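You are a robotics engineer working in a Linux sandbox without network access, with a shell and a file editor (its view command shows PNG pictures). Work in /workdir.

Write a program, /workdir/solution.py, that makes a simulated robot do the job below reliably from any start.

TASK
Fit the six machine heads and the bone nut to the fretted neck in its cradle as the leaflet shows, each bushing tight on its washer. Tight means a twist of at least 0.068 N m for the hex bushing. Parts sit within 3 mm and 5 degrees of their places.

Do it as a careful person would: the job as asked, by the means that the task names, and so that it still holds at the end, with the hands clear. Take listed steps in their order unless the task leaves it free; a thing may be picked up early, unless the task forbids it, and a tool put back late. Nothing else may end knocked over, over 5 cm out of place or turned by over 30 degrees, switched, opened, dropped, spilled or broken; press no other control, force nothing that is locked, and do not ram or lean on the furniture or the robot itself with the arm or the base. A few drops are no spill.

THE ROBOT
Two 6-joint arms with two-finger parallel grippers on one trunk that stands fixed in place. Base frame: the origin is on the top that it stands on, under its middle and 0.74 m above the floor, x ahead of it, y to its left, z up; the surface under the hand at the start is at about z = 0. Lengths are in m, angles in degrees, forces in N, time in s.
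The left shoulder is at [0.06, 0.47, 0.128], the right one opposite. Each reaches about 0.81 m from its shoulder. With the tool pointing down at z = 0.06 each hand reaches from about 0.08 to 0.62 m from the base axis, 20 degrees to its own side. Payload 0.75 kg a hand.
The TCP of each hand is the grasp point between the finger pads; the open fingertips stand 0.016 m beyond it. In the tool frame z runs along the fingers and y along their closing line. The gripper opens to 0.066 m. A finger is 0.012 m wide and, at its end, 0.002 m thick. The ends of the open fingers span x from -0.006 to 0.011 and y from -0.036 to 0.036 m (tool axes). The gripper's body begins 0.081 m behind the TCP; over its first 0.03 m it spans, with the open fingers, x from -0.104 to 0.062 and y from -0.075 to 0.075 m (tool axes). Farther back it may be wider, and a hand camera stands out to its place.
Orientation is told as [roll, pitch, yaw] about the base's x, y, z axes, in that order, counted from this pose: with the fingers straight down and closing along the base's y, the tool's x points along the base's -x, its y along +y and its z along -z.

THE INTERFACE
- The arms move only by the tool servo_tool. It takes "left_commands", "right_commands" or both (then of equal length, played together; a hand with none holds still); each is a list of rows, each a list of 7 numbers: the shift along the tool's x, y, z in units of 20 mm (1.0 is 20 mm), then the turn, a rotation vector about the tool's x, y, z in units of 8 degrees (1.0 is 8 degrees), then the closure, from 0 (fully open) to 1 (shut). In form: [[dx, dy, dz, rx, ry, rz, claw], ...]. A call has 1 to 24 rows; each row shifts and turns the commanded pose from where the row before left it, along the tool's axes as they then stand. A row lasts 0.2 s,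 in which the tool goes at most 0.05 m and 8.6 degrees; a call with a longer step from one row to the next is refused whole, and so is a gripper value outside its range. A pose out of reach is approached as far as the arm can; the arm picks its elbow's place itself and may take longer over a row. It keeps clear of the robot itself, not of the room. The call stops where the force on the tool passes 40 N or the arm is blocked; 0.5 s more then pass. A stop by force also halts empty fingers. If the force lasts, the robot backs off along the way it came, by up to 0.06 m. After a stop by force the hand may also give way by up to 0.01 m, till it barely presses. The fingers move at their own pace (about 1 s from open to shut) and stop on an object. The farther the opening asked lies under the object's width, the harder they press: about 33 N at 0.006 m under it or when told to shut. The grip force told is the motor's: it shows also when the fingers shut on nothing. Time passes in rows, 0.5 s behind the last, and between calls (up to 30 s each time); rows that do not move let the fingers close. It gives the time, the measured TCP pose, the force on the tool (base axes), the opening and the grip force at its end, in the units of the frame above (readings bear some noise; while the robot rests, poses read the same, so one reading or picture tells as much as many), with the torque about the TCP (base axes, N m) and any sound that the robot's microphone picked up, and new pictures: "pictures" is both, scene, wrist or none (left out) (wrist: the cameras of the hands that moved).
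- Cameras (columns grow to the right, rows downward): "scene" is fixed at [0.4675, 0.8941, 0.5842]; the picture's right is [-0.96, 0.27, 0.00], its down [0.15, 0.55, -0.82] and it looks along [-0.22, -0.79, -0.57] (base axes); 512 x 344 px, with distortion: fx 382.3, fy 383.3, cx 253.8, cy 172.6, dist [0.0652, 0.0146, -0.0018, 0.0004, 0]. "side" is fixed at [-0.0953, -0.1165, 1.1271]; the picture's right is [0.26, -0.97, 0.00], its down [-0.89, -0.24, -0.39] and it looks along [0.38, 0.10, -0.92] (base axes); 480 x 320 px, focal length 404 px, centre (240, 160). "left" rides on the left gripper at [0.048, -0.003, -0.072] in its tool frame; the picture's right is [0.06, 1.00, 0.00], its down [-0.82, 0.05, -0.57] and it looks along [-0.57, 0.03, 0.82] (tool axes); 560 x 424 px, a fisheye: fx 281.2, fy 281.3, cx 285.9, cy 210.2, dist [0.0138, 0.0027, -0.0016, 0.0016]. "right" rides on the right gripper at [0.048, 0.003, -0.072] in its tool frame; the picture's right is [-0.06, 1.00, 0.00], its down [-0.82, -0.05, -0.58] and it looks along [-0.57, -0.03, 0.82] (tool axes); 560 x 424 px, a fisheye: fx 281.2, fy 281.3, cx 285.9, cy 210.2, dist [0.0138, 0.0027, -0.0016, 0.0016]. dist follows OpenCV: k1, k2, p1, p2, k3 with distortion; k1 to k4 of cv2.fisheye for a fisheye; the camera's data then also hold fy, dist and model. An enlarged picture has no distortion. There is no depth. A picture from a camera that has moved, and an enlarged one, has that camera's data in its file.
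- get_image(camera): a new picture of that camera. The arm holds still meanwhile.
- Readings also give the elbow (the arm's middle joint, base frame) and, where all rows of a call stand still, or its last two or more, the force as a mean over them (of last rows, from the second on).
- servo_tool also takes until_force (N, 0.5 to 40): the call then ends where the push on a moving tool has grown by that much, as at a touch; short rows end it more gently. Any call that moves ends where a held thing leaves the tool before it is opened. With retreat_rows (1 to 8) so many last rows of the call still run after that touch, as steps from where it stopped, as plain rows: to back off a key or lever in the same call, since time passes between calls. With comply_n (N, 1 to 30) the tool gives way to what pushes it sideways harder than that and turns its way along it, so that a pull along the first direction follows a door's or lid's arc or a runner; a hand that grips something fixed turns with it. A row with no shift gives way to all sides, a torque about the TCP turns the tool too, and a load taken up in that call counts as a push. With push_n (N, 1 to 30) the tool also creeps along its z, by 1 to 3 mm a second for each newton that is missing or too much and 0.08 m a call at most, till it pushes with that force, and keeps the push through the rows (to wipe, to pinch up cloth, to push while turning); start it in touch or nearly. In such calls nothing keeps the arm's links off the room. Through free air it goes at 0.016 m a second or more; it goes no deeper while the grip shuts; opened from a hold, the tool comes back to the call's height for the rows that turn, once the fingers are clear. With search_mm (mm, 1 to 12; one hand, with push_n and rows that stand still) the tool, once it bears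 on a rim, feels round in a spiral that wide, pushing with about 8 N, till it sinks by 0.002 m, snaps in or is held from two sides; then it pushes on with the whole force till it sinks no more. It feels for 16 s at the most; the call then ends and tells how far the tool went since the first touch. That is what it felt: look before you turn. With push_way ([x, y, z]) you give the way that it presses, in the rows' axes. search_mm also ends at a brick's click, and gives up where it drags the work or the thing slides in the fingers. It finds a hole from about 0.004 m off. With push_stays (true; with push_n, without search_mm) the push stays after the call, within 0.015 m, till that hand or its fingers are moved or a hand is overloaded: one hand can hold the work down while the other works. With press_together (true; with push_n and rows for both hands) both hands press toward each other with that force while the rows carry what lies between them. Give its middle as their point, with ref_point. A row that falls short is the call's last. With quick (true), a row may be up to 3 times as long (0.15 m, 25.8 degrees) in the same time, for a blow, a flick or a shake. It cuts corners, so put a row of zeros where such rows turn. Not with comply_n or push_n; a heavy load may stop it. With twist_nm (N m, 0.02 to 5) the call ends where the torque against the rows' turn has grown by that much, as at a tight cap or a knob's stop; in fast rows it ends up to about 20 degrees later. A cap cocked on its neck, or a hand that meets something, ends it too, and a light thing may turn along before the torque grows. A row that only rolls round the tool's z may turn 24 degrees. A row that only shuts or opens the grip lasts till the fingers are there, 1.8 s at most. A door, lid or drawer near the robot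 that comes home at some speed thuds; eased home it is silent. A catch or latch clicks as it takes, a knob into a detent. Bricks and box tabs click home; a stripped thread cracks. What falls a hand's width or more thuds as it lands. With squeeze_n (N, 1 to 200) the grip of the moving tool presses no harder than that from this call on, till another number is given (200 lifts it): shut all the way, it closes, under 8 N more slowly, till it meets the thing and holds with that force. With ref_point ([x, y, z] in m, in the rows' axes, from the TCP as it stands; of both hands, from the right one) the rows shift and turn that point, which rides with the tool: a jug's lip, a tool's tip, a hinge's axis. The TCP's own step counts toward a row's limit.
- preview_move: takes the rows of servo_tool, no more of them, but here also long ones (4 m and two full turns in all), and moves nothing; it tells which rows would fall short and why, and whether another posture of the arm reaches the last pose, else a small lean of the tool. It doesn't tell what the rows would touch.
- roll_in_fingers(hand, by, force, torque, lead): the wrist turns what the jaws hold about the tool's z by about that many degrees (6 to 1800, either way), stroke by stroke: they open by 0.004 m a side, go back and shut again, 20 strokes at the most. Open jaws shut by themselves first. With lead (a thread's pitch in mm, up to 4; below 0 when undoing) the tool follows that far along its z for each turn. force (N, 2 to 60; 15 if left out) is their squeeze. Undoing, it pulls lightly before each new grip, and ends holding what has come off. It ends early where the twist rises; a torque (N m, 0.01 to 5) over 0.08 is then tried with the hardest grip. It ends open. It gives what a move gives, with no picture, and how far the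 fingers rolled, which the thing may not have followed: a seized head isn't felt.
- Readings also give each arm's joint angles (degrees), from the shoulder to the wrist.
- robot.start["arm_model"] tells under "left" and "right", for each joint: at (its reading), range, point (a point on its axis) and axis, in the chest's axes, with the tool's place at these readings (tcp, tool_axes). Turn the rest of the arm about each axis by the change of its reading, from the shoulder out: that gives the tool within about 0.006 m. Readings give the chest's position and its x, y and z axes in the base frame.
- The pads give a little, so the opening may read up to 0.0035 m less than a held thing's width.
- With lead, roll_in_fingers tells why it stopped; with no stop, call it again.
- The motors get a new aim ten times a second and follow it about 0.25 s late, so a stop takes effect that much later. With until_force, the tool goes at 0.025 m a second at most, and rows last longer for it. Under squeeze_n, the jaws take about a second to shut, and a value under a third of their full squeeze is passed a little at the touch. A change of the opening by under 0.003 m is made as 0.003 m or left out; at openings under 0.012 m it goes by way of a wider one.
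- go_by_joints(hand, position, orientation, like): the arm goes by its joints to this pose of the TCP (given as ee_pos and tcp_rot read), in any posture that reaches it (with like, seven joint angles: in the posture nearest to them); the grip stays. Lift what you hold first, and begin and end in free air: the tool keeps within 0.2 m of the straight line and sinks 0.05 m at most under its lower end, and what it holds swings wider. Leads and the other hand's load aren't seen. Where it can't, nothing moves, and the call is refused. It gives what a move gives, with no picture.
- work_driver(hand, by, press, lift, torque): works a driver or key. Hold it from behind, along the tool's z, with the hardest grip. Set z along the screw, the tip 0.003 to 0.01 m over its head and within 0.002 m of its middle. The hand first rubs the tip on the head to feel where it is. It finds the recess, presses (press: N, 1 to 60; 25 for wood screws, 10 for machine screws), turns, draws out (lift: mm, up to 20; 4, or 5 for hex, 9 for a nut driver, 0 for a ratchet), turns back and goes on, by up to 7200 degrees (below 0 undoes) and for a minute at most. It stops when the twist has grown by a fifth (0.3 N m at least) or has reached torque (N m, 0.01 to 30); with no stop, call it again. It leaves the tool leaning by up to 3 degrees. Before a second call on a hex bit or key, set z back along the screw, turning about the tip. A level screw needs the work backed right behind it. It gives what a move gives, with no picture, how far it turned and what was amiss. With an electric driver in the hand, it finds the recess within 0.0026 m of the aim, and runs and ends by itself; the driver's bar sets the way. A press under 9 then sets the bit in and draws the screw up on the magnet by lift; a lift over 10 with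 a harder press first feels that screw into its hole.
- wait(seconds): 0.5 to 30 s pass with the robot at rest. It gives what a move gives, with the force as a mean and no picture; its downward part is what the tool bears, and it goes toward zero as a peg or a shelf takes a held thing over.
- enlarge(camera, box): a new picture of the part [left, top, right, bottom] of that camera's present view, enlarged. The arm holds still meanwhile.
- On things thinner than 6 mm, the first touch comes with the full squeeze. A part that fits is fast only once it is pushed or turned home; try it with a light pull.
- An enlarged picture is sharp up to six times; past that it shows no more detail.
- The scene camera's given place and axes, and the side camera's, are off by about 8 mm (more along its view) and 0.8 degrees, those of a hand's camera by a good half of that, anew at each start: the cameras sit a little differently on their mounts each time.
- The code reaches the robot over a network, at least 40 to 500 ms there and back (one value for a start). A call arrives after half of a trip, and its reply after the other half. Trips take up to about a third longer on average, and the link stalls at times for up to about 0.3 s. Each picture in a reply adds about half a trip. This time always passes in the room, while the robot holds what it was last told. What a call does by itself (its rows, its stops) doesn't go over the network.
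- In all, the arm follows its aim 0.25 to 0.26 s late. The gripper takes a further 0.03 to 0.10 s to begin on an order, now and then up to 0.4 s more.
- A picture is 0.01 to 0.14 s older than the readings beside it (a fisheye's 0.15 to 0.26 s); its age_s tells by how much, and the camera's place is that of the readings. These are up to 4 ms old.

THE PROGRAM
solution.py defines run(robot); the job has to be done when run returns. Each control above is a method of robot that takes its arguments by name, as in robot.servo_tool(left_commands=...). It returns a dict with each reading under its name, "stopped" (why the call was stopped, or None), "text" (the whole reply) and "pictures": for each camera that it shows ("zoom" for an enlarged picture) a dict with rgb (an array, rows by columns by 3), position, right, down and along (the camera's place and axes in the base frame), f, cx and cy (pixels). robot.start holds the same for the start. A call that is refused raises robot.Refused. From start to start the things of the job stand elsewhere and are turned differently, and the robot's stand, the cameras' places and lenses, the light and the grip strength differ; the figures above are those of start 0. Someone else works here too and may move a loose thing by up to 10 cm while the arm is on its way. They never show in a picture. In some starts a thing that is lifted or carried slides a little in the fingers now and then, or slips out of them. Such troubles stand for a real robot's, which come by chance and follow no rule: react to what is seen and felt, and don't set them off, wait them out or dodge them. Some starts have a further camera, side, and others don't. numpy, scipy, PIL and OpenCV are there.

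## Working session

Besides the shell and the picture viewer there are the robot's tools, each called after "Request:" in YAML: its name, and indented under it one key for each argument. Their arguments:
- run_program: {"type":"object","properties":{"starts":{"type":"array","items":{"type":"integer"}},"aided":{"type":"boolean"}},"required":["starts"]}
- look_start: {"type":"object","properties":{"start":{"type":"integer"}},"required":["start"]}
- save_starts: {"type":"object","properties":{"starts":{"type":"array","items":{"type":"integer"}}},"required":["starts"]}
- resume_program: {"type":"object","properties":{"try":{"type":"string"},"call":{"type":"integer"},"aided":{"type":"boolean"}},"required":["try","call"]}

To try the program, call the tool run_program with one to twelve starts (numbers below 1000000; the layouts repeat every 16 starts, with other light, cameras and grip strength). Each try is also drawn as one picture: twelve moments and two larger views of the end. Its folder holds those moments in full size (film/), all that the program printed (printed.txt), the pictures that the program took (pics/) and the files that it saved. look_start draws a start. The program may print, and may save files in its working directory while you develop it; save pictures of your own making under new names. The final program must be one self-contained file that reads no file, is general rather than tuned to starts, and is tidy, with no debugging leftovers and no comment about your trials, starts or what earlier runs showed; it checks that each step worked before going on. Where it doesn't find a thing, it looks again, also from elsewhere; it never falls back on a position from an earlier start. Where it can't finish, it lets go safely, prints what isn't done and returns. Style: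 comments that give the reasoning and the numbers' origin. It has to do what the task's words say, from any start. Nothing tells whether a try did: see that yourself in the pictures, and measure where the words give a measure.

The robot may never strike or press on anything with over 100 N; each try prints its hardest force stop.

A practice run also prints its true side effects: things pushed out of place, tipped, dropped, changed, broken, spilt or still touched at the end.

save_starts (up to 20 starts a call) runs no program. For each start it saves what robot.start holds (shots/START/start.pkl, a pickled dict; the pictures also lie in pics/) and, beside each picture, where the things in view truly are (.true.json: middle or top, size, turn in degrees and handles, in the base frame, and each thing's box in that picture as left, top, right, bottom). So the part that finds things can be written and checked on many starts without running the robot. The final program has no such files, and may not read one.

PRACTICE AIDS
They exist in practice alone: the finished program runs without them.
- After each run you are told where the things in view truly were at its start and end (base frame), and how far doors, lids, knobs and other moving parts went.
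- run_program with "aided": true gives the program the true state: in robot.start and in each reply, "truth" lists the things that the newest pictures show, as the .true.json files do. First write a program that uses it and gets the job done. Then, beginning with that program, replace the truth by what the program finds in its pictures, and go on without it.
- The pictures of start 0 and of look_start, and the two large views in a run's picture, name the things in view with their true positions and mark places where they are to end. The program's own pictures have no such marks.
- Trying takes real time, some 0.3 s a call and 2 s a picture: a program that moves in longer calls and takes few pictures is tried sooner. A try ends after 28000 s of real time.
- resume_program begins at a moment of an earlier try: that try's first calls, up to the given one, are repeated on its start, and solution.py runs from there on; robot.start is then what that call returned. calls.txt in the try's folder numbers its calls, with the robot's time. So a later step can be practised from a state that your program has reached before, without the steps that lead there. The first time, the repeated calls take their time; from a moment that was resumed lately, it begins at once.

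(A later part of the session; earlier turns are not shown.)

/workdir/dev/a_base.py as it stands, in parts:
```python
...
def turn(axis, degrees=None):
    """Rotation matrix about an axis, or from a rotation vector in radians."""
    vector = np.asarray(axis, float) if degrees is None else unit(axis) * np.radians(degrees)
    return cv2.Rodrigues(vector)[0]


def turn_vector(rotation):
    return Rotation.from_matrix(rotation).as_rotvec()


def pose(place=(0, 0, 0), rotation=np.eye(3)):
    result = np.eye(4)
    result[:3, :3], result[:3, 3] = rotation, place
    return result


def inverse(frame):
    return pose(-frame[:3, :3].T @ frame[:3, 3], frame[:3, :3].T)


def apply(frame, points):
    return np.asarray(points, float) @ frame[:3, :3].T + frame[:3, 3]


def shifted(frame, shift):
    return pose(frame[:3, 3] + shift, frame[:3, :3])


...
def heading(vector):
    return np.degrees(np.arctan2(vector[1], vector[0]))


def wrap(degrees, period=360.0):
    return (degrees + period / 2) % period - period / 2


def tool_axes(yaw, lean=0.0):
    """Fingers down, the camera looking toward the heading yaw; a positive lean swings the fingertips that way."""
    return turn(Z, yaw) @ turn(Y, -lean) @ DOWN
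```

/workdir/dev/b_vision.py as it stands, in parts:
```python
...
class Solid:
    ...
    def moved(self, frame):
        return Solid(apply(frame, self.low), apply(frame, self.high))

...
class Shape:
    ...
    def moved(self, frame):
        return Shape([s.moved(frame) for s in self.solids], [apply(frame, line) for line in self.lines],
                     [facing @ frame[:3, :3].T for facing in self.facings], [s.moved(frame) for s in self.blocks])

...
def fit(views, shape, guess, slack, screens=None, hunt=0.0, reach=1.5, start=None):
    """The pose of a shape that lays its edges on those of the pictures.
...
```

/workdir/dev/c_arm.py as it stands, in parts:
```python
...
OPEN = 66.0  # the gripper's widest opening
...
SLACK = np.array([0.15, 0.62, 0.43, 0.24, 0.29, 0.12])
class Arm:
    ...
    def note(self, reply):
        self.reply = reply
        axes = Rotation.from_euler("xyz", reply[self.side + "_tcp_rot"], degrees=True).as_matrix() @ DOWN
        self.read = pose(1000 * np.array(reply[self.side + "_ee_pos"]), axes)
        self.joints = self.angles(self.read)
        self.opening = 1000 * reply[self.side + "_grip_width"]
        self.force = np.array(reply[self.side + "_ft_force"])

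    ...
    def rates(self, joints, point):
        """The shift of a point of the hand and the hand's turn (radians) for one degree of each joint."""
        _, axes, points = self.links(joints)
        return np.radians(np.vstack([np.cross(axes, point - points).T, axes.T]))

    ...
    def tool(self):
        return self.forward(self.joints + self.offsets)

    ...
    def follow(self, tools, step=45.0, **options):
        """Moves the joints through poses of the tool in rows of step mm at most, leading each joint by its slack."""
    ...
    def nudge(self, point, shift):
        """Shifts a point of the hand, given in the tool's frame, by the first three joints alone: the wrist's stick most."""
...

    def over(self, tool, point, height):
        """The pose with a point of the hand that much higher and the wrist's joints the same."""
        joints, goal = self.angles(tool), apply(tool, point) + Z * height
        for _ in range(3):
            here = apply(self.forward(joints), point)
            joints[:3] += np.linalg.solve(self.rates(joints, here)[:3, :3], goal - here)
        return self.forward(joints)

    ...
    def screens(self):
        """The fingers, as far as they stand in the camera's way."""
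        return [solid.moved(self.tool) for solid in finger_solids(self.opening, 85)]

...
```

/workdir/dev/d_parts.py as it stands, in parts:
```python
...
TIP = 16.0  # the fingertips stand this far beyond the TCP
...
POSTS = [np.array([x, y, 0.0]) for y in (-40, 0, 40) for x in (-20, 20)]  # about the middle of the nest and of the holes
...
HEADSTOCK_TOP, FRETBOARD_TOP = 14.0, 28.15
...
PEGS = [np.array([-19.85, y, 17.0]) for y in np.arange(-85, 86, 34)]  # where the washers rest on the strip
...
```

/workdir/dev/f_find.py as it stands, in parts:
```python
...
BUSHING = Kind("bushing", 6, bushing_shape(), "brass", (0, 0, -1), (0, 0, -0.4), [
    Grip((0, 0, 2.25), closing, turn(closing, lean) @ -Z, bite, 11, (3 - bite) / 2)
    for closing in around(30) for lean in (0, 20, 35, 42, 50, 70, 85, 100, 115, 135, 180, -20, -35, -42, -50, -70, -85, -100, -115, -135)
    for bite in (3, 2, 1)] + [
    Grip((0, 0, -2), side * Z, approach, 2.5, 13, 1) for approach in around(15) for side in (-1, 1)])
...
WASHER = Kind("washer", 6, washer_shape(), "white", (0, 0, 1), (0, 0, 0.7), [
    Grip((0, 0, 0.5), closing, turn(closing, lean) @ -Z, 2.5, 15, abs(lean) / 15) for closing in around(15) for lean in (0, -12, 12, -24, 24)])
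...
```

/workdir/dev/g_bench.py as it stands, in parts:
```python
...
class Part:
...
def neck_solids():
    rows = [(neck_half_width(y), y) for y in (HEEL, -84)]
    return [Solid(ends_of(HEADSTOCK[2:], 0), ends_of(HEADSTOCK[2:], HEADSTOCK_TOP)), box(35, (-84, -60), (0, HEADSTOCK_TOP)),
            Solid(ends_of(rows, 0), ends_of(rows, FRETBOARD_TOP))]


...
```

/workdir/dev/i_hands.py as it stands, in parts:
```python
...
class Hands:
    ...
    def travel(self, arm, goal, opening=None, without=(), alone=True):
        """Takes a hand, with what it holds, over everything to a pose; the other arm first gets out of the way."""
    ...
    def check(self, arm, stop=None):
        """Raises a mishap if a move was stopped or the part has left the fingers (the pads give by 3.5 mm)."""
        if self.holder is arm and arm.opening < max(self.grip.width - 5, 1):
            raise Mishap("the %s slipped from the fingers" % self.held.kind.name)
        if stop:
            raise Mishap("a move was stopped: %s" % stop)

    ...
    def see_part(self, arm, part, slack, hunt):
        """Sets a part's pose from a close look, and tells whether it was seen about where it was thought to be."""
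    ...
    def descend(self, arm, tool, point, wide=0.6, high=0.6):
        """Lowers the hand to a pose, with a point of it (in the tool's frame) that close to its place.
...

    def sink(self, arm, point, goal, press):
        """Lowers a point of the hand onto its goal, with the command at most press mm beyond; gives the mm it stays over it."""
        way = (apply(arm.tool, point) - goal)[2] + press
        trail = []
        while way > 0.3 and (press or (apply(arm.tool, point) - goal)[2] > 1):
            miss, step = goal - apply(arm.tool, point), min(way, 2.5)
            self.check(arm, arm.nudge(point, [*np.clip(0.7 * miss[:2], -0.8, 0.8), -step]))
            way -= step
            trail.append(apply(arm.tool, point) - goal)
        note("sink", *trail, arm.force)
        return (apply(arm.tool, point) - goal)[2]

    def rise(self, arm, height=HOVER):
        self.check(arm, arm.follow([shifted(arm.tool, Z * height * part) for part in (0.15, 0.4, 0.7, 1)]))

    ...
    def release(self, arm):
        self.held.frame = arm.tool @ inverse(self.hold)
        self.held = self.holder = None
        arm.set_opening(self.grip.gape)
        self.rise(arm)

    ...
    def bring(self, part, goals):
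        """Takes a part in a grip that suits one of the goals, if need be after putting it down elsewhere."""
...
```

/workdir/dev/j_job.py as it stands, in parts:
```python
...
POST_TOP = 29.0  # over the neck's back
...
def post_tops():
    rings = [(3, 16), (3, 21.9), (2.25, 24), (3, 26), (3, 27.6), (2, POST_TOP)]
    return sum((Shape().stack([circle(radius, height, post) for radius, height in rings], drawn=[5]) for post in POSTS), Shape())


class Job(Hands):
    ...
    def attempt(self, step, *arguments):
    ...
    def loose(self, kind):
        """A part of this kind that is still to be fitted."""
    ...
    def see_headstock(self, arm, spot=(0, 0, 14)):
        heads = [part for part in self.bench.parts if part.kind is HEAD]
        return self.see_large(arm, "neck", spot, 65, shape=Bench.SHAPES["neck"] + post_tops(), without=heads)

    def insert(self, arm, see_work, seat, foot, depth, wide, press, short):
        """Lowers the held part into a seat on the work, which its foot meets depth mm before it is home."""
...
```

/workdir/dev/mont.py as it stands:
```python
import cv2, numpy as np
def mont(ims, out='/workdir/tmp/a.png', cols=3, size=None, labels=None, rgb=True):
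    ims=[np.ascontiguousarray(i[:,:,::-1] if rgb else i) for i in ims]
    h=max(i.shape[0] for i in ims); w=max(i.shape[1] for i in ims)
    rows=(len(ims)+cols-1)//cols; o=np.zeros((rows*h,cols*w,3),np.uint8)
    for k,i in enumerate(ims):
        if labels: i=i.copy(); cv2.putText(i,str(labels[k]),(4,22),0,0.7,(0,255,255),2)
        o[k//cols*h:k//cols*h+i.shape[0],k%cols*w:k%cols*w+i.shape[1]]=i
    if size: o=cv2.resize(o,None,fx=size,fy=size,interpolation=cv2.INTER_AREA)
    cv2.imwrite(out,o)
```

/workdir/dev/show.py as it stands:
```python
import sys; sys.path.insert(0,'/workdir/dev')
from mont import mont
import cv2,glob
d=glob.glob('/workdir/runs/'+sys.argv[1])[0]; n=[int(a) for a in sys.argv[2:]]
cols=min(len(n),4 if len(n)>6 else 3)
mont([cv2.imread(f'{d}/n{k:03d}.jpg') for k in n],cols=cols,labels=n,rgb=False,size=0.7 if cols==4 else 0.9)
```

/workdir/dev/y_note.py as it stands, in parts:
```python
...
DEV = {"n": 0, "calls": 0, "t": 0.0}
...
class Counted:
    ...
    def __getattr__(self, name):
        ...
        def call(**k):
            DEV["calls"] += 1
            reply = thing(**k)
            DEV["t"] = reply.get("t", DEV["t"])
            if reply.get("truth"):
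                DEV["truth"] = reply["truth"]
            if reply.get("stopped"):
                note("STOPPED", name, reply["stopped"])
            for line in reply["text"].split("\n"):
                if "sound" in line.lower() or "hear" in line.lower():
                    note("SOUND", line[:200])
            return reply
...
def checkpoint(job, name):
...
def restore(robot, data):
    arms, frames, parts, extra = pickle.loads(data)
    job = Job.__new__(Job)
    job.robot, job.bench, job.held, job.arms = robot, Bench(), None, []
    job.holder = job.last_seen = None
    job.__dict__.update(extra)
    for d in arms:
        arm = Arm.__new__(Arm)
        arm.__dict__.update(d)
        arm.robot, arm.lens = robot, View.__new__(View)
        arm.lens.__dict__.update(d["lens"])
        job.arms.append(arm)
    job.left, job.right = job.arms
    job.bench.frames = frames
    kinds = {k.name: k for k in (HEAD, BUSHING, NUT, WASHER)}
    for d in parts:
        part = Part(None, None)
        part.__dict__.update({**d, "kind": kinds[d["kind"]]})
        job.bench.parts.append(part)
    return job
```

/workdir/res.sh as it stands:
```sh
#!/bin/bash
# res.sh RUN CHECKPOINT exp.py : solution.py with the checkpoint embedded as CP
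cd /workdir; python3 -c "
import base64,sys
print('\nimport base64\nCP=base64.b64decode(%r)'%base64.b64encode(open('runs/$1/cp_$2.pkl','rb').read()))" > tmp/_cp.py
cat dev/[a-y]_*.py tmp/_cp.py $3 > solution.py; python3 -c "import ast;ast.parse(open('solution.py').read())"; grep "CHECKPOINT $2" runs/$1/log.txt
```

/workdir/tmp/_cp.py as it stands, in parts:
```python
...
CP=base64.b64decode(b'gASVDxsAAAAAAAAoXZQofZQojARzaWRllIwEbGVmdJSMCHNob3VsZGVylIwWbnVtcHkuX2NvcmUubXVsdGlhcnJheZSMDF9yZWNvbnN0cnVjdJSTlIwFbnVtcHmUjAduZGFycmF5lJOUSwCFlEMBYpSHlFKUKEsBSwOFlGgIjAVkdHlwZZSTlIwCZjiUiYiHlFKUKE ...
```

```bash
cd /workdir; cut -c1-600 runs/015_start10/log.txt
```

```text
[0 0] reach True [-55.82  -9.34 130.77  -6.06  21.62  10.83]
[2 498] see 0.94 473 moved [2.03 1.75 5.97] [ 0.73 -0.13  0.18] sd [0.1  0.16 0.14] #1
[3 498] see 0.93 121 moved [0.89 1.6  0.52] [0.11 0.04 0.34] sd [0.16 0.24 0.2 ] #2
[3 498] side neck vs posts [1.18 0.28 5.45] [ 0.61 -0.17 -0.17]
[3 498] reach True [-57.29  16.44  86.     0.93  75.35  33.87]
[5 501] see 0.92 249 moved [0.85 2.12 5.82] [ 0.37 -0.34 -0.07] sd [0.07 0.08 0.13] #3
[6 501] see 0.88 88 moved [0.13 0.52 0.43] [-0.04  0.23  0.13] sd [0.08 0.1  0.35] #4
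[6 501] side neck vs posts [0.86 1.68 5.39] [ 0.41 -0.58 -0.2 ]
[6 501] reach True [-75.03   7.95 104.24  27.95  61.11 -85.14]
[8 506] see 0.94 230 moved [0.92 1.91 5.75] [ 0.43 -0.14 -0.3 ] sd [0.22 0.08 0.23] #5
[9 506] see 0.92 120 moved [-0.08  0.27 -0.11] [-0.08  0.03  0.24] sd [0.18 0.06 0.18] #6
[9 506] side neck vs posts [1.07 1.74 5.86] [ 0.51 -0.18 -0.54]
[12 514] push 4 [ 1.14 23.79 17.15] [ 0.  -1.7  2.9] t: 513.6
left_ee_pos: [0.2954, 0.11, 0.0649]
left_tcp_rot: [2.2, -1.2, -91.6]
left_ft_force: [0.0, -1.7, 2.9]
left_mean force: [0.54, -0.86, 3.45]
left_ft_torque: [0.17, 0.08, -0.03]
left_grip_width: 0.0
left_gripper_force: 25.1
left_joint angles: [57.3, 18.5, 0.0, 97.0, -1.3, 62.3, -33.7]
left_elbow: [0.1419, 0.342, 0.3941]
right_ee_pos: [0.3029, -0.1773, 0.1049]
right_tcp_rot: [3.8, 0.5, 89.8]
right_ft_force: [0.9, 1.7, -1.8]
right_mean force: [1.18, 1.63, -1.74]
right_ft_torque: [0.05, -0.01,
[13 515] push 8 [ 1.49 23.33 14.51] [-1.   1.6  9.7] t: 515.4
left_ee_pos: [0.2957, 0.1096, 0.0623]
left_tcp_rot: [2.3, -1.4, -91.6]
left_ft_force: [-1.0, 1.6, 9.7]
left_mean force: [-0.73, 1.37, 11.16]
left_ft_torque: [0.25, 0.18, 0.02]
left_grip_width: 0.0
left_gripper_force: 25.0
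left_joint angles: [57.3, 18.7, 0.0, 97.3, -1.3, 61.7, -33.7]
left_elbow: [0.142, 0.342, 0.3929]
right_ee_pos: [0.303, -0.1775, 0.105]
right_tcp_rot: [3.8, 0.5, 89.8]
right_ft_force: [-0.5, 1.1, -1.4]
right_mean force: [1.3, 1.74, -1.85]
right_ft_torque: [0.07, -0.02, 
[14 517] push 14 [ 1.58 23.2  14.49] [-1.4  2.4 17.5] t: 517.3
left_ee_pos: [0.2958, 0.1095, 0.0623]
left_tcp_rot: [2.3, -1.5, -91.6]
left_ft_force: [-1.4, 2.4, 17.5]
left_mean force: [-1.44, 2.55, 15.97]
left_ft_torque: [0.32, 0.21, 0.03]
left_grip_width: 0.0
left_gripper_force: 25.3
left_joint angles: [57.3, 18.6, 0.0, 97.3, -1.3, 61.5, -33.7]
left_elbow: [0.142, 0.342, 0.3929]
right_ee_pos: [0.3031, -0.1775, 0.1052]
right_tcp_rot: [3.7, 0.5, 89.8]
right_ft_force: [1.9, 1.8, -1.5]
right_mean force: [1.42, 1.43, -1.78]
right_ft_torque: [0.08, -0.0
[15 519] reach True [-55.82  -9.34 130.77  -6.06  21.62  10.83]
[17 522] see 0.94 522 moved [0.37 0.95 0.11] [ 0.09 -0.06  0.25] sd [0.09 0.13 0.12] #7
[18 522] see 0.91 127 moved [0.85 0.43 0.18] [-0.16 -0.1  -0.13] sd [0.15 0.24 0.18] #8
[18 522] side neck vs posts [-0.48  0.58 -0.07] [0.25 0.04 0.38]
[18 522] reach True [-57.29  16.44  86.     0.93  75.35  33.87]
[20 526] see 0.94 243 moved [-0.59 -0.07 -0.6 ] [-0.37 -0.09  0.04] sd [0.07 0.07 0.13] #9
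[21 526] see 0.95 85 moved [-0.29 -0.04  0.35] [-0.28 -0.15 -0.14] sd [0.08 0.1  0.34] #10
[21 526] side neck vs posts [-0.32 -0.04 -0.95] [-0.09  0.07  0.18]
[21 526] reach True [-75.03   7.95 104.24  27.95  61.11 -85.14]
[23 531] see 0.90 240 moved [-0.26  0.06 -0.47] [-0.21 -0.16 -0.08] sd [0.21 0.08 0.23] #11
[24 531] see 0.92 119 moved [-0.35 -0.08  0.23] [-0.14  0.01 -0.29] sd [0.17 0.06 0.18] #12
[24 531] side neck vs posts [ 0.13  0.13 -0.7 ] [-0.07 -0.17  0.2 ]
```

```bash
cd /workdir; tail -3 runs/015_start10/calls.txt
python3 - <<'E'
import re
p='dev/y_note.py'; s=open(p).read()
s=s.replace('''        job.arms.append(arm)
''','''        job.arms.append(arm)
        before = arm.joints
        arm.note(robot.start)
        if np.abs(before - arm.joints).max() > 1:
            arm.aim, arm.sides, arm.claw = arm.joints.copy(), np.zeros(6), max(0.0, 1 - arm.opening / OPEN)
''')
s=s.replace('''            if reply.get("truth"):''','''            with open("replies.pkl", "ab") as f:
                pickle.dump((DEV["calls"], name, k, {a: b for a, b in reply.items() if a not in ("pictures", "text")}, [(a.aim, a.sides) for a in DEV.get("arms", [])]), f)
            if reply.get("truth"):''')
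open(p,'w').write(s)

p='dev/c_arm.py'; s=open(p).read()
s=s.replace('''    def over(self, tool, point, height):''','''    def strain(self, point):
        """How far the command lies beyond a point of the hand, not counting the slack: the hand presses about 1.3 N a mm."""
        lag = self.aim - self.joints
        return self.rates(self.joints + self.offsets, apply(self.tool, point))[:3] @ (lag - np.clip(lag, -SLACK, SLACK))

    def push(self, force, **options):
        """Presses straight down for a moment."""
        commands = {self.side + "_commands": [[0.0] * 6 + [self.claw]] * 4}
        self.note(self.robot.servo_tool(**commands, push_n=force, push_way=(-self.tool[2, :3]).tolist(), **options))
        self.aim, self.sides = self.joints.copy(), np.zeros(6)
        return self.reply["stopped"]

    def over(self, tool, point, height):''')
open(p,'w').write(s)

p='dev/i_hands.py'; s=open(p).read()
a=s.index('    def sink('); b=s.index('    def rise(')
s=s[:a]+'''    def sink(self, arm, point, goal, press):
        """Lowers a point of the hand onto its goal, or till the command lies press mm beyond it; gives the mm it stays over it."""
        trail = []
        for _ in range(16):
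            miss = goal - apply(arm.tool, point)
            if miss[2] > -0.8 or arm.strain(point)[2] < -press:
                break
            self.check(arm, arm.nudge(point, [*np.clip(0.7 * miss[:2], -0.8, 0.8), max(miss[2] - 0.5, -2.5)]))
            trail.append(np.r_[apply(arm.tool, point) - goal, arm.strain(point)[2], arm.force[2]].round(1))
        note("sink", *trail)
        return (apply(arm.tool, point) - goal)[2]

'''+s[b:]
open(p,'w').write(s)

p='dev/j_job.py'; s=open(p).read()
s+='''
    def report(self, arm, part, seat):
        part.frame = self.bench.frames["neck"] @ seat @ pose(rotation=turn(Z, heading((inverse(self.bench.frames["neck"]) @ part.frame)[:3, 0])))
        self.see_part(arm, part, (2, 2, 6, 5, 5, 20), 6)
        off = inverse(self.see_headstock(arm, seat[:3, 3]) @ seat) @ part.frame
        note("SEATED", part.kind.name, off[:3, 3], np.degrees(turn_vector(off[:3, :3])))
        part.fitted = True

    def put_over_post(self, part, post, height, foot, step):
        seats = [pose(post + Z * height, turn(Z, yaw)) for yaw in range(0, 360, step)]
        arm, goal = self.bring(part, [self.bench.frames["neck"] @ seat for seat in seats])
        depth = POST_TOP - height - foot
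        self.travel(arm, shifted(goal @ self.hold, Z * (depth + 12)))
        self.insert(arm, lambda arm: self.see_headstock(arm, post + Z * 14), inverse(self.bench.frames["neck"]) @ goal, (0, 0, foot), depth, 0.5, 2.5, 3.0)
        self.release(arm)
        return arm

    def fit_washer(self, post):
        part = self.loose(WASHER)
        self.report(self.put_over_post(part, post, HEADSTOCK_TOP + 4.5, 0, 30), part, pose(post + Z * HEADSTOCK_TOP))

    def fit_bushing(self, post):
        part = self.loose(BUSHING)
        self.report(self.put_over_post(part, post, 27, -8.45, 15), part, pose(post + Z * 19))
'''
open(p,'w').write(s)
E
cat > tmp/exp8.py <<'E'

def run(robot):
    job=restore(Counted(robot),CP); L,R=job.arms; F=job.bench.frames; DEV['arms']=job.arms
    job.bench.parts+=[Part(WASHER,F['strip']@pose(p)) for p in PEGS]
    try:
        for post in POSTS[:3]: job.attempt(job.fit_washer,post)
        checkpoint(job,'washers')
        for post in POSTS[:2]: job.attempt(job.fit_bushing,post)
        checkpoint(job,'bush')
    except (Failed,Mishap) as e: note('FAILED',e); print(e)
E
./res.sh 013_start10 neck tmp/exp8.py
```

```text
368 530.6 s servo_tool
369 531.0 s enlarge
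370 531.6 s enlarge
[346 495] CHECKPOINT neck
```

Request:
resume_program:
  try: "015_start10"
  call: 370

```text
start 10: the program ran to its end; ended at 724 s after 129 calls; force stops 0; side effects: none; picture: runs/016_start10/film.png
truly, at the start (base frame, m): fretted maple neck middle [0.413, -0.172, 0.014], turned -90.0 degrees; slotted bone nut middle [0.481, 0.099, 0.005], turned 9.0 degrees; machine head middle [0.382, 0.274, 0.02], turned -160.0 degrees; dished washer middle [0.453, 0.392, 0.018], turned -96.0 degrees; machine head middle [0.384, 0.388, 0.02], turned -175.0 degrees; dished washer middle [0.449, 0.359, 0.018], turned -96.0 degrees; machine head middle [0.289, 0.353, 0.02], turned 115.0 degrees; dished washer middle [0.446, 0.325, 0.018], turned -96.0 degrees; machine head middle [0.314, 0.414, 0.02], turned 88.0 degrees; dished washer middle [0.442, 0.291, 0.018], turned -96.0 degrees; machine head middle [0.59, 0.473, 0.02], turned -166.0 degrees; dished washer middle [0.439, 0.257, 0.018], turned -96.0 degrees; machine head middle [0.673, 0.245, 0.02], turned 29.0 degrees; dished washer middle [0.436, 0.223, 0.018], turned -96.0 degrees; hex bushing middle [0.482, 0.474, 0.005], turned -19.0 degrees; hex bushing middle [0.342, 0.327, 0.005], turned 151.0 degrees
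truly, at the end (base frame, m): fretted maple neck middle [0.297, -0.149, 0.047], turned -90.0 degrees; slotted bone nut middle [0.481, 0.099, 0.005], turned 9.0 degrees; machine head middle [0.264, 0.058, 0.042], turned 89.0 degrees; dished washer middle [0.453, 0.394, 0.018], turned -96.0 degrees; machine head middle [0.33, 0.055, 0.042], turned -90.0 degrees; dished washer middle [0.449, 0.36, 0.018], turned -96.0 degrees; machine head middle [0.33, 0.135, 0.042], turned -90.0 degrees; dished washer middle [0.445, 0.326, 0.018], turned -96.0 degrees; machine head middle [0.264, 0.099, 0.042], turned 89.0 degrees; dished washer middle [0.277, 0.097, 0.048], turned -34.0 degrees; machine head middle [0.264, 0.138, 0.042], turned 90.0 degrees; dished washer middle [0.317, 0.056, 0.048], turned -26.0 degrees; machine head middle [0.33, 0.096, 0.042], turned -89.0 degrees; dished washer middle [0.277, 0.057, 0.048], turned -89.0 degrees; hex bushing middle [0.482, 0.474, 0.005], turned -19.0 degrees; hex bushing middle [0.342, 0.327, 0.005], turned 151.0 degrees
there is no free way for the left hand
```

```bash
cd /workdir; cut -c1-330 runs/016_start10/log.txt
```

```text
[0 0] plan washer [430.13 224.55  16.74] cost 0.00 direct 0.00 left grip 15
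[3 540] see 0.88 290 moved [0.36 0.87 0.66] [-1.18 -1.37 -1.07] sd [0.05 0.04 0.15] #1
[9 547] descend [0.25 1.05 5.65] [-0.52  0.11  5.18] [-0.82 -0.35  2.7 ] -> [ 0.   -0.39 -0.42] 0.60
[10 548] gripped 13.60 33.40
[13 553] see 0.89 333 moved [-0.45  0.38  0.7 ] [ 0.96  1.66 -0.03] sd [0.05 0.03 0.11] #2
[13 553] in hand [ 0.71 -0.63 -1.1 ] [-0.78 -1.81  0.48]
[14 553] see 0.91 181 moved [-0.83  0.06 -0.07] [-0.49  0.03 -0.17] sd [0.07 0.07 0.17] #3
[21 562] descend [ 2.7  -0.39  5.21] [1.87 1.1  3.42] [ 1.18 -1.06  3.74] -> [-0.26  0.49 -0.13] 0.65
[26 567] sink [ 0.4  0.7  9.4  2.3 -0.4] [ 0.8 -0.   6.9  1.7 -0.5] [ 0.5  0.3  3.5  1.  -1.6] [0.5 0.7 1.9 1.6 0.7] [ 0.5 -0.1 -0.2  1.6  1.1]
[29 570] see 0.73 265 moved [-0.22 -0.14  0.9 ] [0.29 0.87 9.49] sd [0.06 0.04 0.15] #4
[30 570] see 0.91 187 moved [-1.29  0.37 -1.23] [-0.33  0.25  0.02] sd [0.07 0.07 0.18] #5
[30 570] SEATED washer [ 1.04 -0.54  2.13] [0.6  0.58 8.97]
[30 570] plan washer [433.27 258.41  16.64] cost 0.01 direct 0.01 left grip 65
[32 577] see 0.90 294 moved [-0.32  1.71  0.8 ] [ 1.69  0.69 -0.59] sd [0.03 0.06 0.15] #6
[36 583] descend [0.38 0.52 6.92] [-0.32  0.46  3.87] [-0.52  0.56  3.07] -> [0.2  0.08 0.57] 0.51
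[37 584] gripped 13.10 32.70
[41 596] see 0.87 307 moved [ 0.03 -0.02  1.33] [ 0.18 -1.69 -1.19] sd [0.06 0.01 0.12] #7
[41 596] in hand [-0.08  0.15 -0.76] [-0.21 -1.8  -0.9 ]
[42 596] see 0.90 221 moved [-0.66  0.05  0.1 ] [-0.02 -0.48  0.04] sd [0.07 0.08 0.15] #8
[49 605] descend [4.18 1.78 5.1 ] [3.09 1.16 4.8 ] [ 0.08 -0.29  2.68] -> [ 0.05 -0.33 -0.09] 1.13
[54 610] sink [-0.2  0.  10.  -1.1  0.8] [-0.4  0.3  5.5 -0.  -1.2] [-0.3  0.2  5.5 -2.3  1.3] [-0.5  0.4  1.4 -0.7 -1.5] [-0.1 -0.3 -0.3 -0.4 -1.7]
[57 613] see 0.00 0 moved [-1.79 -0.79 -4.64] [-0.16  0.98 -0.13] sd [100. 100. 100.] #9
[58 613] see 0.90 202 moved [-0.85 -0.05 -0.16] [ 0.05 -0.48  0.02] sd [0.08 0.08 0.15] #10
[58 613] SEATED washer [0.85 0.04 0.15] [ 0.21  0.46 59.45]
[58 613] plan washer [436.41 292.26  16.54] cost 0.01 direct 0.01 left grip 65
[61 625] see 0.91 276 moved [-0.17  2.27  1.04] [1.81 0.59 0.42] sd [0.03 0.06 0.16] #11
[72 638] descend [-0.69 -0.37  6.22] [-1.26  0.02  4.64] [-1.33 -0.05  1.88] -> [-0.67  0.37 -0.5 ] 0.26
[73 639] gripped 13.10 32.60
[77 650] see 0.89 305 moved [-0.17  0.07  0.41] [-0.04 -1.71  0.1 ] sd [0.06 0.01 0.12] #12
[77 650] in hand [-0.13  0.32 -0.91] [-0.26 -1.85 -0.03]
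[78 650] see 0.90 249 moved [-0.45 -0.15  0.16] [-0.3   0.69  0.18] sd [0.04 0.07 0.11] #13
[87 661] descend [1.93 1.21 4.86] [1.43 0.88 4.85] [-0.43 -0.23  4.55] -> [ 0.08  0.5  -1.09] 0.94
[93 668] sink [ 0.1  0.5 10.  -0.4  0.1] [ 0.4 -0.2  8.1  0.  -0.3] [ 0.6 -0.5  4.8  0.   0. ] [ 0.7 -0.6  3.5  0.   1.2] [ 0.6 -0.4  1.7 -0.1  0.6] [ 0.4 -0.2 -0.4 -0.   0.9]
[96 671] see 0.00 0 moved [-0.97 -0.34 -3.2 ] [ 1.33  1.14 11.17] sd [100. 100. 100.] #14
[97 671] see 0.89 254 moved [-0.49 -0.11 -0.58] [-0.18  0.49  0.18] sd [0.04 0.07 0.1 ] #15
[97 671] SEATED washer [0.49 0.1  0.58] [-0.1  -0.53 59.52]
[97 671] CHECKPOINT washers
[97 671] plan bushing [327.44 292.15   5.03] cost 1.51 direct 1.51 left grip 283
[100 686] see 0.90 286 moved [-1.5   2.37  0.95] [-0.05 -0.02  0.06] sd [0.02 0.01 0.16] #16
[105 693] descend [ 0.27 -1.25  6.78] [-0.22 -0.73  4.8 ] [-0.68  0.72  1.84] -> [-0.13  0.18  0.06] 0.39
[106 694] gripped 10.40 32.80
[110 703] see 0.77 293 moved [-0.13 -0.13 -0.54] [0.3  0.03 1.  ] sd [0.08 0.06 0.02] #17
[110 703] in hand [0.07 0.12 0.57] [0.65 0.36 0.35]
[111 703] see 0.93 312 moved [-0.56 -0.01 -0.7 ] [-0.02 -0.26 -0.15] sd [0.11 0.06 0.08] #18
[120 714] descend [ 1.73 -0.27  3.61] [1.24 0.17 2.86] -> [-0.67 -0.21  0.02] 0.82
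[125 720] sink [-0.5 -0.1 10.1 -0.3  1.7] [-0.  -0.2  7.7 -0.3  0.9] [-0.1 -0.2  6.6 -1.7  1.8] [-0.1 -0.6  2.  -0.1  0.9] [-0.  -0.5  0.7 -0.2  0.8]
[128 722] see 0.82 218 moved [-0.48 -0.22  2.5 ] [-0.33  0.31 -0.14] sd [0.13 0.09 0.08] #19
[129 722] see 0.91 305 moved [-0.14  0.29 -1.19] [ 0.06 -0.32 -0.02] sd [0.12 0.06 0.08] #20
[129 722] SEATED bushing [-0.32 -0.49  3.69] [-0.38  0.63 -0.64]
[129 722] plan bushing [338.03 325.98   4.88] cost 2.01 direct 2.01 left grip 284
[129 722] MISHAP there is no free way for the left hand
[129 722] plan bushing [338.03 325.98   4.88] cost 2.01 direct 2.01 left grip 284
[129 722] MISHAP there is no free way for the left hand
[129 722] plan bushing [338.03 325.98   4.88] cost 2.01 direct 2.01 left grip 284
[129 722] MISHAP there is no free way for the left hand
[129 722] FAILED there is no free way for the left hand
```

```bash
cd /workdir; python3 dev/show.py 016_start10 1 2 3 4 10 15 16 17 18 19 20
```

```text
(no output)
```

View /workdir/tmp/a.png

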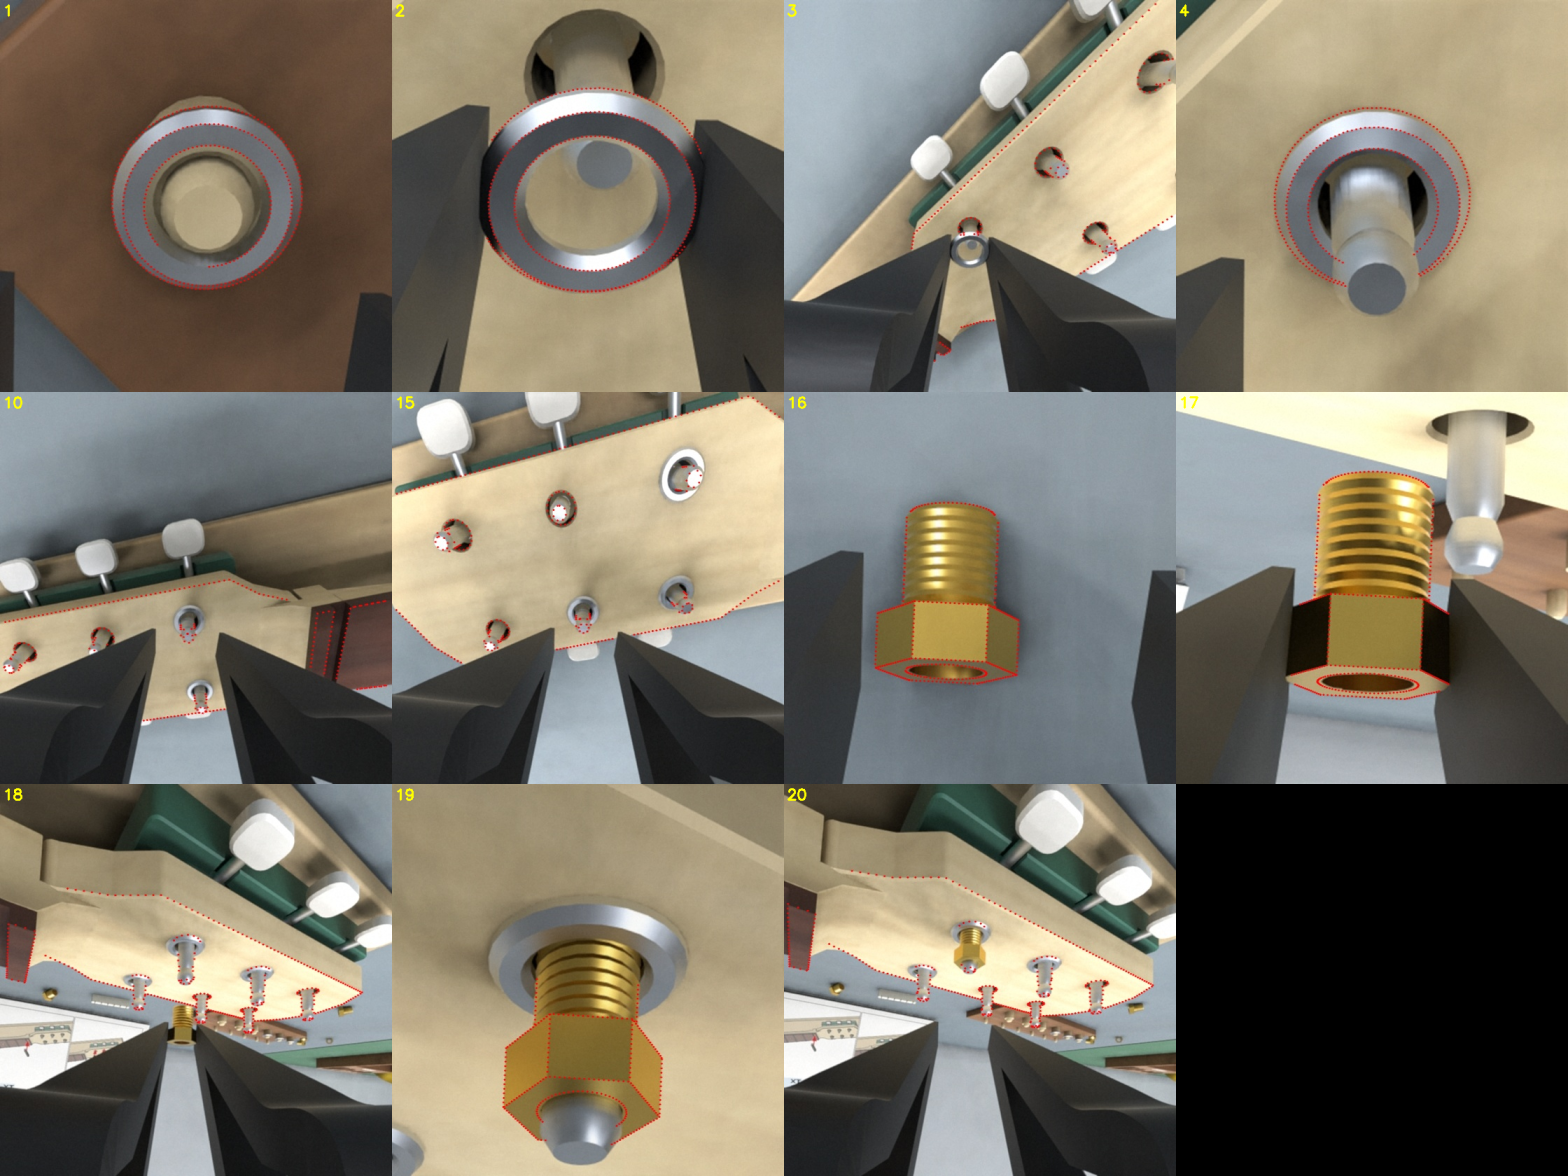

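```bash
cd /workdir; tail -1 runs/016_start10/calls.txt; cat > tmp/exp9.py <<'E'

def run(robot):
    job=restore(Counted(robot),CP); L,R=job.arms; F=job.bench.frames; DEV['arms']=job.arms
    post=POSTS[0]; part=job.loose(BUSHING); part.frame=F['neck']@pose(post+Z*22.5); part.fitted=True
    L.follow([shifted(L.tool,Z*40)])
    def hold(yaw,bite=3.5): return pose(part.frame[:3,3]+Z*(TIP+4.5-bite),tool_axes(yaw))
    yaw0=heading(part.frame[:3,3]-L.shoulder)
    L.claw=1-20/OPEN; L.follow([shifted(hold(yaw0),Z*50)]); L.follow([shifted(hold(yaw0),Z*20)],rest=1)
    def look():
        neck=job.see_headstock(L,post+Z*14); p=apply(neck,post+Z*20); v=L.look(p,14)
        z=(inverse(neck)@part.frame)[2,3]; sc=L.screens()+post_tops().moved(neck).solids
        fits=[fit([v],BUSHING.shape,neck@pose(post+Z*h,turn(Z,a)),(.5,.5,2,1,1,15),[sc+[s.moved(neck) for s in neck_solids()[:1]]]) for a in (0,20,40) for h in (z,z-2)]
        f=max(fits,key=lambda f:f.share); part.frame=f.frame; off=inverse(neck)@f.frame
        note('bushing',f.share,off[:3,3]-post,heading(off[:3,0]),'tips',apply(inverse(neck)@L.tool,[0,0,TIP])-post,view=v,items=[(BUSHING.shape,f.frame)])
    look()
    for k in range(5):
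        yaw=yaw0+wrap(heading(part.frame[:3,0])-yaw0,60)
        L.follow([shifted(hold(yaw),Z*15)])
        job.descend(L,hold(yaw),np.array([0,0,TIP]),0.5,0.5)
        r=job.robot.roll_in_fingers(hand='left',by=720,force=15,torque=0.1,lead=1.0); before=L.tool; L.note(r)
        note('ROLL',[l for l in r['text'].split('\n') if not l.startswith(('left_','right_','chest'))],'moved',L.tool[:3,3]-before[:3,3],L.joints,L.opening,L.force,[k for k in r if not k.startswith(('left_','right_','chest'))])
        L.aim=L.joints.copy(); L.sides=np.zeros(6); L.claw=1-L.opening/OPEN
        look()
        job.rise(L,15)
        look()
E
./res.sh 016_start10 washers tmp/exp9.py
```

```text
499 723.6 s enlarge
[97 671] CHECKPOINT washers
```

Request:
resume_program:
  try: "016_start10"
  call: 499

```text
start 10: the program crashed; ended at 802 s after 25 calls; force stops 1, the hardest at 40 N; side effects: none; picture: runs/017_start10/film.png
truly, at the start (base frame, m): fretted maple neck middle [0.413, -0.172, 0.014], turned -90.0 degrees; slotted bone nut middle [0.481, 0.099, 0.005], turned 9.0 degrees; machine head middle [0.382, 0.274, 0.02], turned -160.0 degrees; dished washer middle [0.453, 0.392, 0.018], turned -96.0 degrees; machine head middle [0.384, 0.388, 0.02], turned -175.0 degrees; dished washer middle [0.449, 0.359, 0.018], turned -96.0 degrees; machine head middle [0.289, 0.353, 0.02], turned 115.0 degrees; dished washer middle [0.446, 0.325, 0.018], turned -96.0 degrees; machine head middle [0.314, 0.414, 0.02], turned 88.0 degrees; dished washer middle [0.442, 0.291, 0.018], turned -96.0 degrees; machine head middle [0.59, 0.473, 0.02], turned -166.0 degrees; dished washer middle [0.439, 0.257, 0.018], turned -96.0 degrees; machine head middle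 [0.673, 0.245, 0.02], turned 29.0 degrees; dished washer middle [0.436, 0.223, 0.018], turned -96.0 degrees; hex bushing middle [0.482, 0.474, 0.005], turned -19.0 degrees; hex bushing middle [0.342, 0.327, 0.005], turned 151.0 degrees
truly, at the end (base frame, m): fretted maple neck middle [0.297, -0.149, 0.047], turned -90.0 degrees; slotted bone nut middle [0.481, 0.099, 0.005], turned 9.0 degrees; machine head middle [0.265, 0.058, 0.042], turned 90.0 degrees; dished washer middle [0.453, 0.394, 0.018], turned -96.0 degrees; machine head middle [0.33, 0.055, 0.042], turned -89.0 degrees; dished washer middle [0.449, 0.36, 0.018], turned -96.0 degrees; machine head middle [0.33, 0.135, 0.042], turned -90.0 degrees; dished washer middle [0.445, 0.326, 0.018], turned -96.0 degrees; machine head middle [0.264, 0.098, 0.042], turned 89.0 degrees; machine head middle [0.264, 0.138, 0.042], turned 90.0 degrees; machine head middle [0.33, 0.095, 0.042], turned -89.0 degrees; dished washer middle [0.277, 0.056, 0.048], turned -88.0 degrees; hex bushing middle [0.482, 0.474, 0.005], turned -19.0 degrees; hex bushing middle [0.342, 0.327, 0.005], turned 151.0 degrees; hex bushing middle [0.278, 0.057, 0.052], turned 122.0 degrees; hex bushing middle [0.499, 0.039, 0.005], turned 154.0 degrees
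Traceback (most recent call last):
  File "solution.py", line 1604, in run
    job.descend(L,hold(yaw),np.array([0,0,TIP]),0.5,0.5)
    ~~~~~~~~~~~^^^^^^^^^^^^^^^^^^^^^^^^^^^^^^^^^^^^^^^^^
  File "solution.py", line 1287, in descend
    self.check(arm, arm.settle(point, goal, wide, high))
    ~~~~~~~~~~^^^^^^^^^^^^^^^^^^^^^^^^^^^^^^^^^^^^^^^^^^
  File "solution.py", line 1196, in check
    raise Mishap("a move was stopped: %s" % stop)
<run_path>.Mishap: a move was stopped: stopped in row 1 (left hand): the force on the tool passed its limit at 40 N (the readings are from after the stop); the commanded pose is now the measured one
```

```bash
cd /workdir; grep -v '\] see ' runs/017_start10/log.txt | cut -c1-700
```

```text
[5 730] bushing 0.93 [ 0.35  0.16 22.69] 30.59 tips [-1.09 -1.15 45.22] #2
[10 738] descend [-0.38 -0.4  10.88] [-0.35 -0.78  6.49] [ 0.49 -0.67  2.55] -> [ 0.33 -0.33 -0.41] 0.48
[11 785] STOPPED roll_in_fingers the grip shut on nothing
[11 785] ROLL ['t: 784.9', 'fingers rolled: 120.0', 'strokes: 2', 'stopped: the grip shut on nothing'] moved [ 2.63 -2.11  6.47] [-63.62  25.46  83.24   1.83  69.08 -33.95] 0.00 [-0.1  1.4  0.7] ['stopped', 'text', 't', 'fingers rolled', 'strokes', 'pictures']
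[13 785] bushing 0.93 [-0.65  0.19 22.44] 31.02 tips [ 3.16 -2.01 30.34] #4
[16 788] bushing 0.88 [-0.06  0.46 21.32] 31.85 tips [ 2.62  0.08 38.17] #6
[25 802] STOPPED servo_tool stopped in row 1 (left hand): the force on the tool passed its limit at 40 N (the readings are from after the stop); the commanded pose is now the measured one
```

```bash
cd /workdir; python3 - <<'E'
import pickle,numpy as np
np.set_printoptions(precision=2,suppress=True,linewidth=200)
f=open('runs/017_start10/replies.pkl','rb')
while True:
    try: n,name,k,r,aims=pickle.load(f)
    except EOFError: break
    if 'left_ee_pos' in r: print(n,name,r['t'],np.array(r['left_ee_pos'])*1000,r['left_tcp_rot'],r['left_ft_force'],r['left_ft_torque'],r['left_grip_width'],r['left_joint angles'])
E
ls runs/017_start10/film; python3 dev/show.py 017_start10 1 2 3 4 5 6
```

```text
1 servo_tool 724.9 [266.5  43.6 142.5] [-3.6, -50.5, 29.2] [0.5, -0.9, -4.1] [-0.12, 0.09, -0.12] 0.0192 [82.3, 31.3, 0.0, 74.9, -47.6, 92.2, 116.1]
2 servo_tool 728.6 [276.3  50.3 121.2] [0.8, -2.1, -63.6] [4.3, -8.9, -0.1] [0.19, 0.0, 0.01] 0.0192 [63.1, 22.7, 0.0, 79.0, -0.8, 76.2, -0.4]
3 servo_tool 729.8 [272.4  48.4  92.9] [0.7, -2.7, -64.3] [0.2, -0.6, 3.5] [0.17, 0.11, 0.02] 0.0192 [63.5, 23.7, 0.0, 83.0, -0.7, 70.6, -0.6]
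6 servo_tool 733.0 [273.4  49.   89.4] [2.1, -1.8, -90.3] [1.1, -1.5, 3.2] [0.16, 0.1, -0.01] 0.0192 [63.6, 24.1, 0.0, 83.1, -1.2, 70.3, -26.3]
7 servo_tool 734.4 [273.1  49.2  82.3] [2.3, -2.2, -90.8] [0.5, -0.7, 2.1] [0.17, 0.06, -0.02] 0.0192 [63.6, 24.1, 0.0, 84.5, -1.2, 68.4, -26.8]
8 servo_tool 735.5 [273.1  48.8  77.9] [2.3, -2.1, -91.0] [-0.5, 1.2, 2.9] [0.17, 0.09, 0.0] 0.0192 [63.6, 24.6, 0.0, 84.6, -1.2, 68.0, -27.0]
9 servo_tool 736.5 [274.   48.8  73.9] [2.1, -1.7, -90.8] [-2.0, 1.6, 1.0] [-0.03, 0.0, 0.02] 0.0192 [63.5, 25.1, 0.0, 84.6, -1.2, 67.8, -26.8]
10 servo_tool 737.5 [273.9  49.1  70.9] [1.9, -1.5, -90.7] [-0.3, -0.8, 2.0] [-0.08, -0.04, 0.01] 0.0192 [63.5, 25.4, 0.0, 84.6, -1.2, 67.8, -26.8]
11 roll_in_fingers 784.9 [276.5  46.9  77.4] [0.2, -2.8, -30.3] [-0.1, 1.4, 0.7] [-0.01, -0.06, 0.03] 0.0 [63.6, 25.5, 0.0, 83.2, -1.8, 69.1, 33.9]
14 servo_tool 788.1 [275.6  49.   85.5] [0.8, -1.9, -30.2] [-0.1, 0.0, -4.7] [-0.16, -0.12, -0.03] 0.0 [63.6, 25.4, 0.0, 81.7, -1.8, 71.8, 33.9]
17 servo_tool 792.1 [271.2  50.1  78.1] [1.2, -1.1, -88.9] [4.9, -9.6, -1.7] [0.21, 0.03, 0.0] 0.0 [63.6, 25.0, 0.0, 83.8, -0.7, 69.7, -25.1]
18 servo_tool 793.7 [271.5  49.4  77.3] [1.6, -2.0, -88.9] [2.6, -5.6, 5.3] [0.25, 0.17, 0.02] 0.0 [63.6, 24.6, 0.0, 84.7, -0.7, 68.2, -25.1]
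19 servo_tool 794.8 [272.2  48.4  77.3] [1.8, -2.4, -89.0] [-2.3, 0.7, 4.4] [0.17, 0.11, 0.01] 0.0 [63.5, 24.6, 0.0, 84.7, -0.7, 67.8, -25.2]
20 servo_tool 796.0 [272.5  47.9  77.2] [1.8, -2.5, -88.9] [-5.0, 8.4, 13.5] [0.02, -0.03, -0.03] 0.0 [63.5, 24.6, 0.0, 84.7, -0.7, 67.7, -25.2]
21 servo_tool 797.3 [272.7  47.7  77.2] [1.8, -2.5, -88.9] [-2.2, 1.9, 21.9] [0.35, 0.12, 0.04] 0.0 [63.5, 24.7, 0.0, 84.6, -0.6, 67.7, -25.2]
22 servo_tool 798.5 [272.9  47.8  77. ] [1.8, -2.5, -88.8] [-4.2, 6.9, 24.9] [0.19, 0.09, 0.04] 0.0 [63.5, 24.7, 0.0, 84.7, -0.6, 67.7, -25.2]
23 servo_tool 799.6 [272.9  47.8  76.9] [1.8, -2.5, -88.8] [-7.8, 10.8, 27.3] [0.01, -0.02, 0.03] 0.0 [63.5, 24.7, 0.0, 84.6, -0.6, 67.8, -25.2]
24 servo_tool 800.6 [273.   47.7  76.8] [1.7, -2.5, -88.8] [-7.6, 10.3, 33.7] [0.09, 0.03, 0.04] 0.0 [63.5, 24.8, 0.0, 84.6, -0.6, 67.8, -25.2]
25 servo_tool 802.0 [273.   48.   77.4] [1.7, -2.3, -88.8] [-0.9, 3.5, 0.6] [-0.13, -0.12, 0.0] 0.0 [63.5, 24.8, 0.0, 84.5, -0.6, 68.0, -25.1]
00_531s.png
01_560s.png
02_560s.png
03_592s.png
04_625s.png
05_658s.png
06_658s.png
07_694s.png
08_731s.png
09_785s.png
10_785s.png
11_802s.png
```

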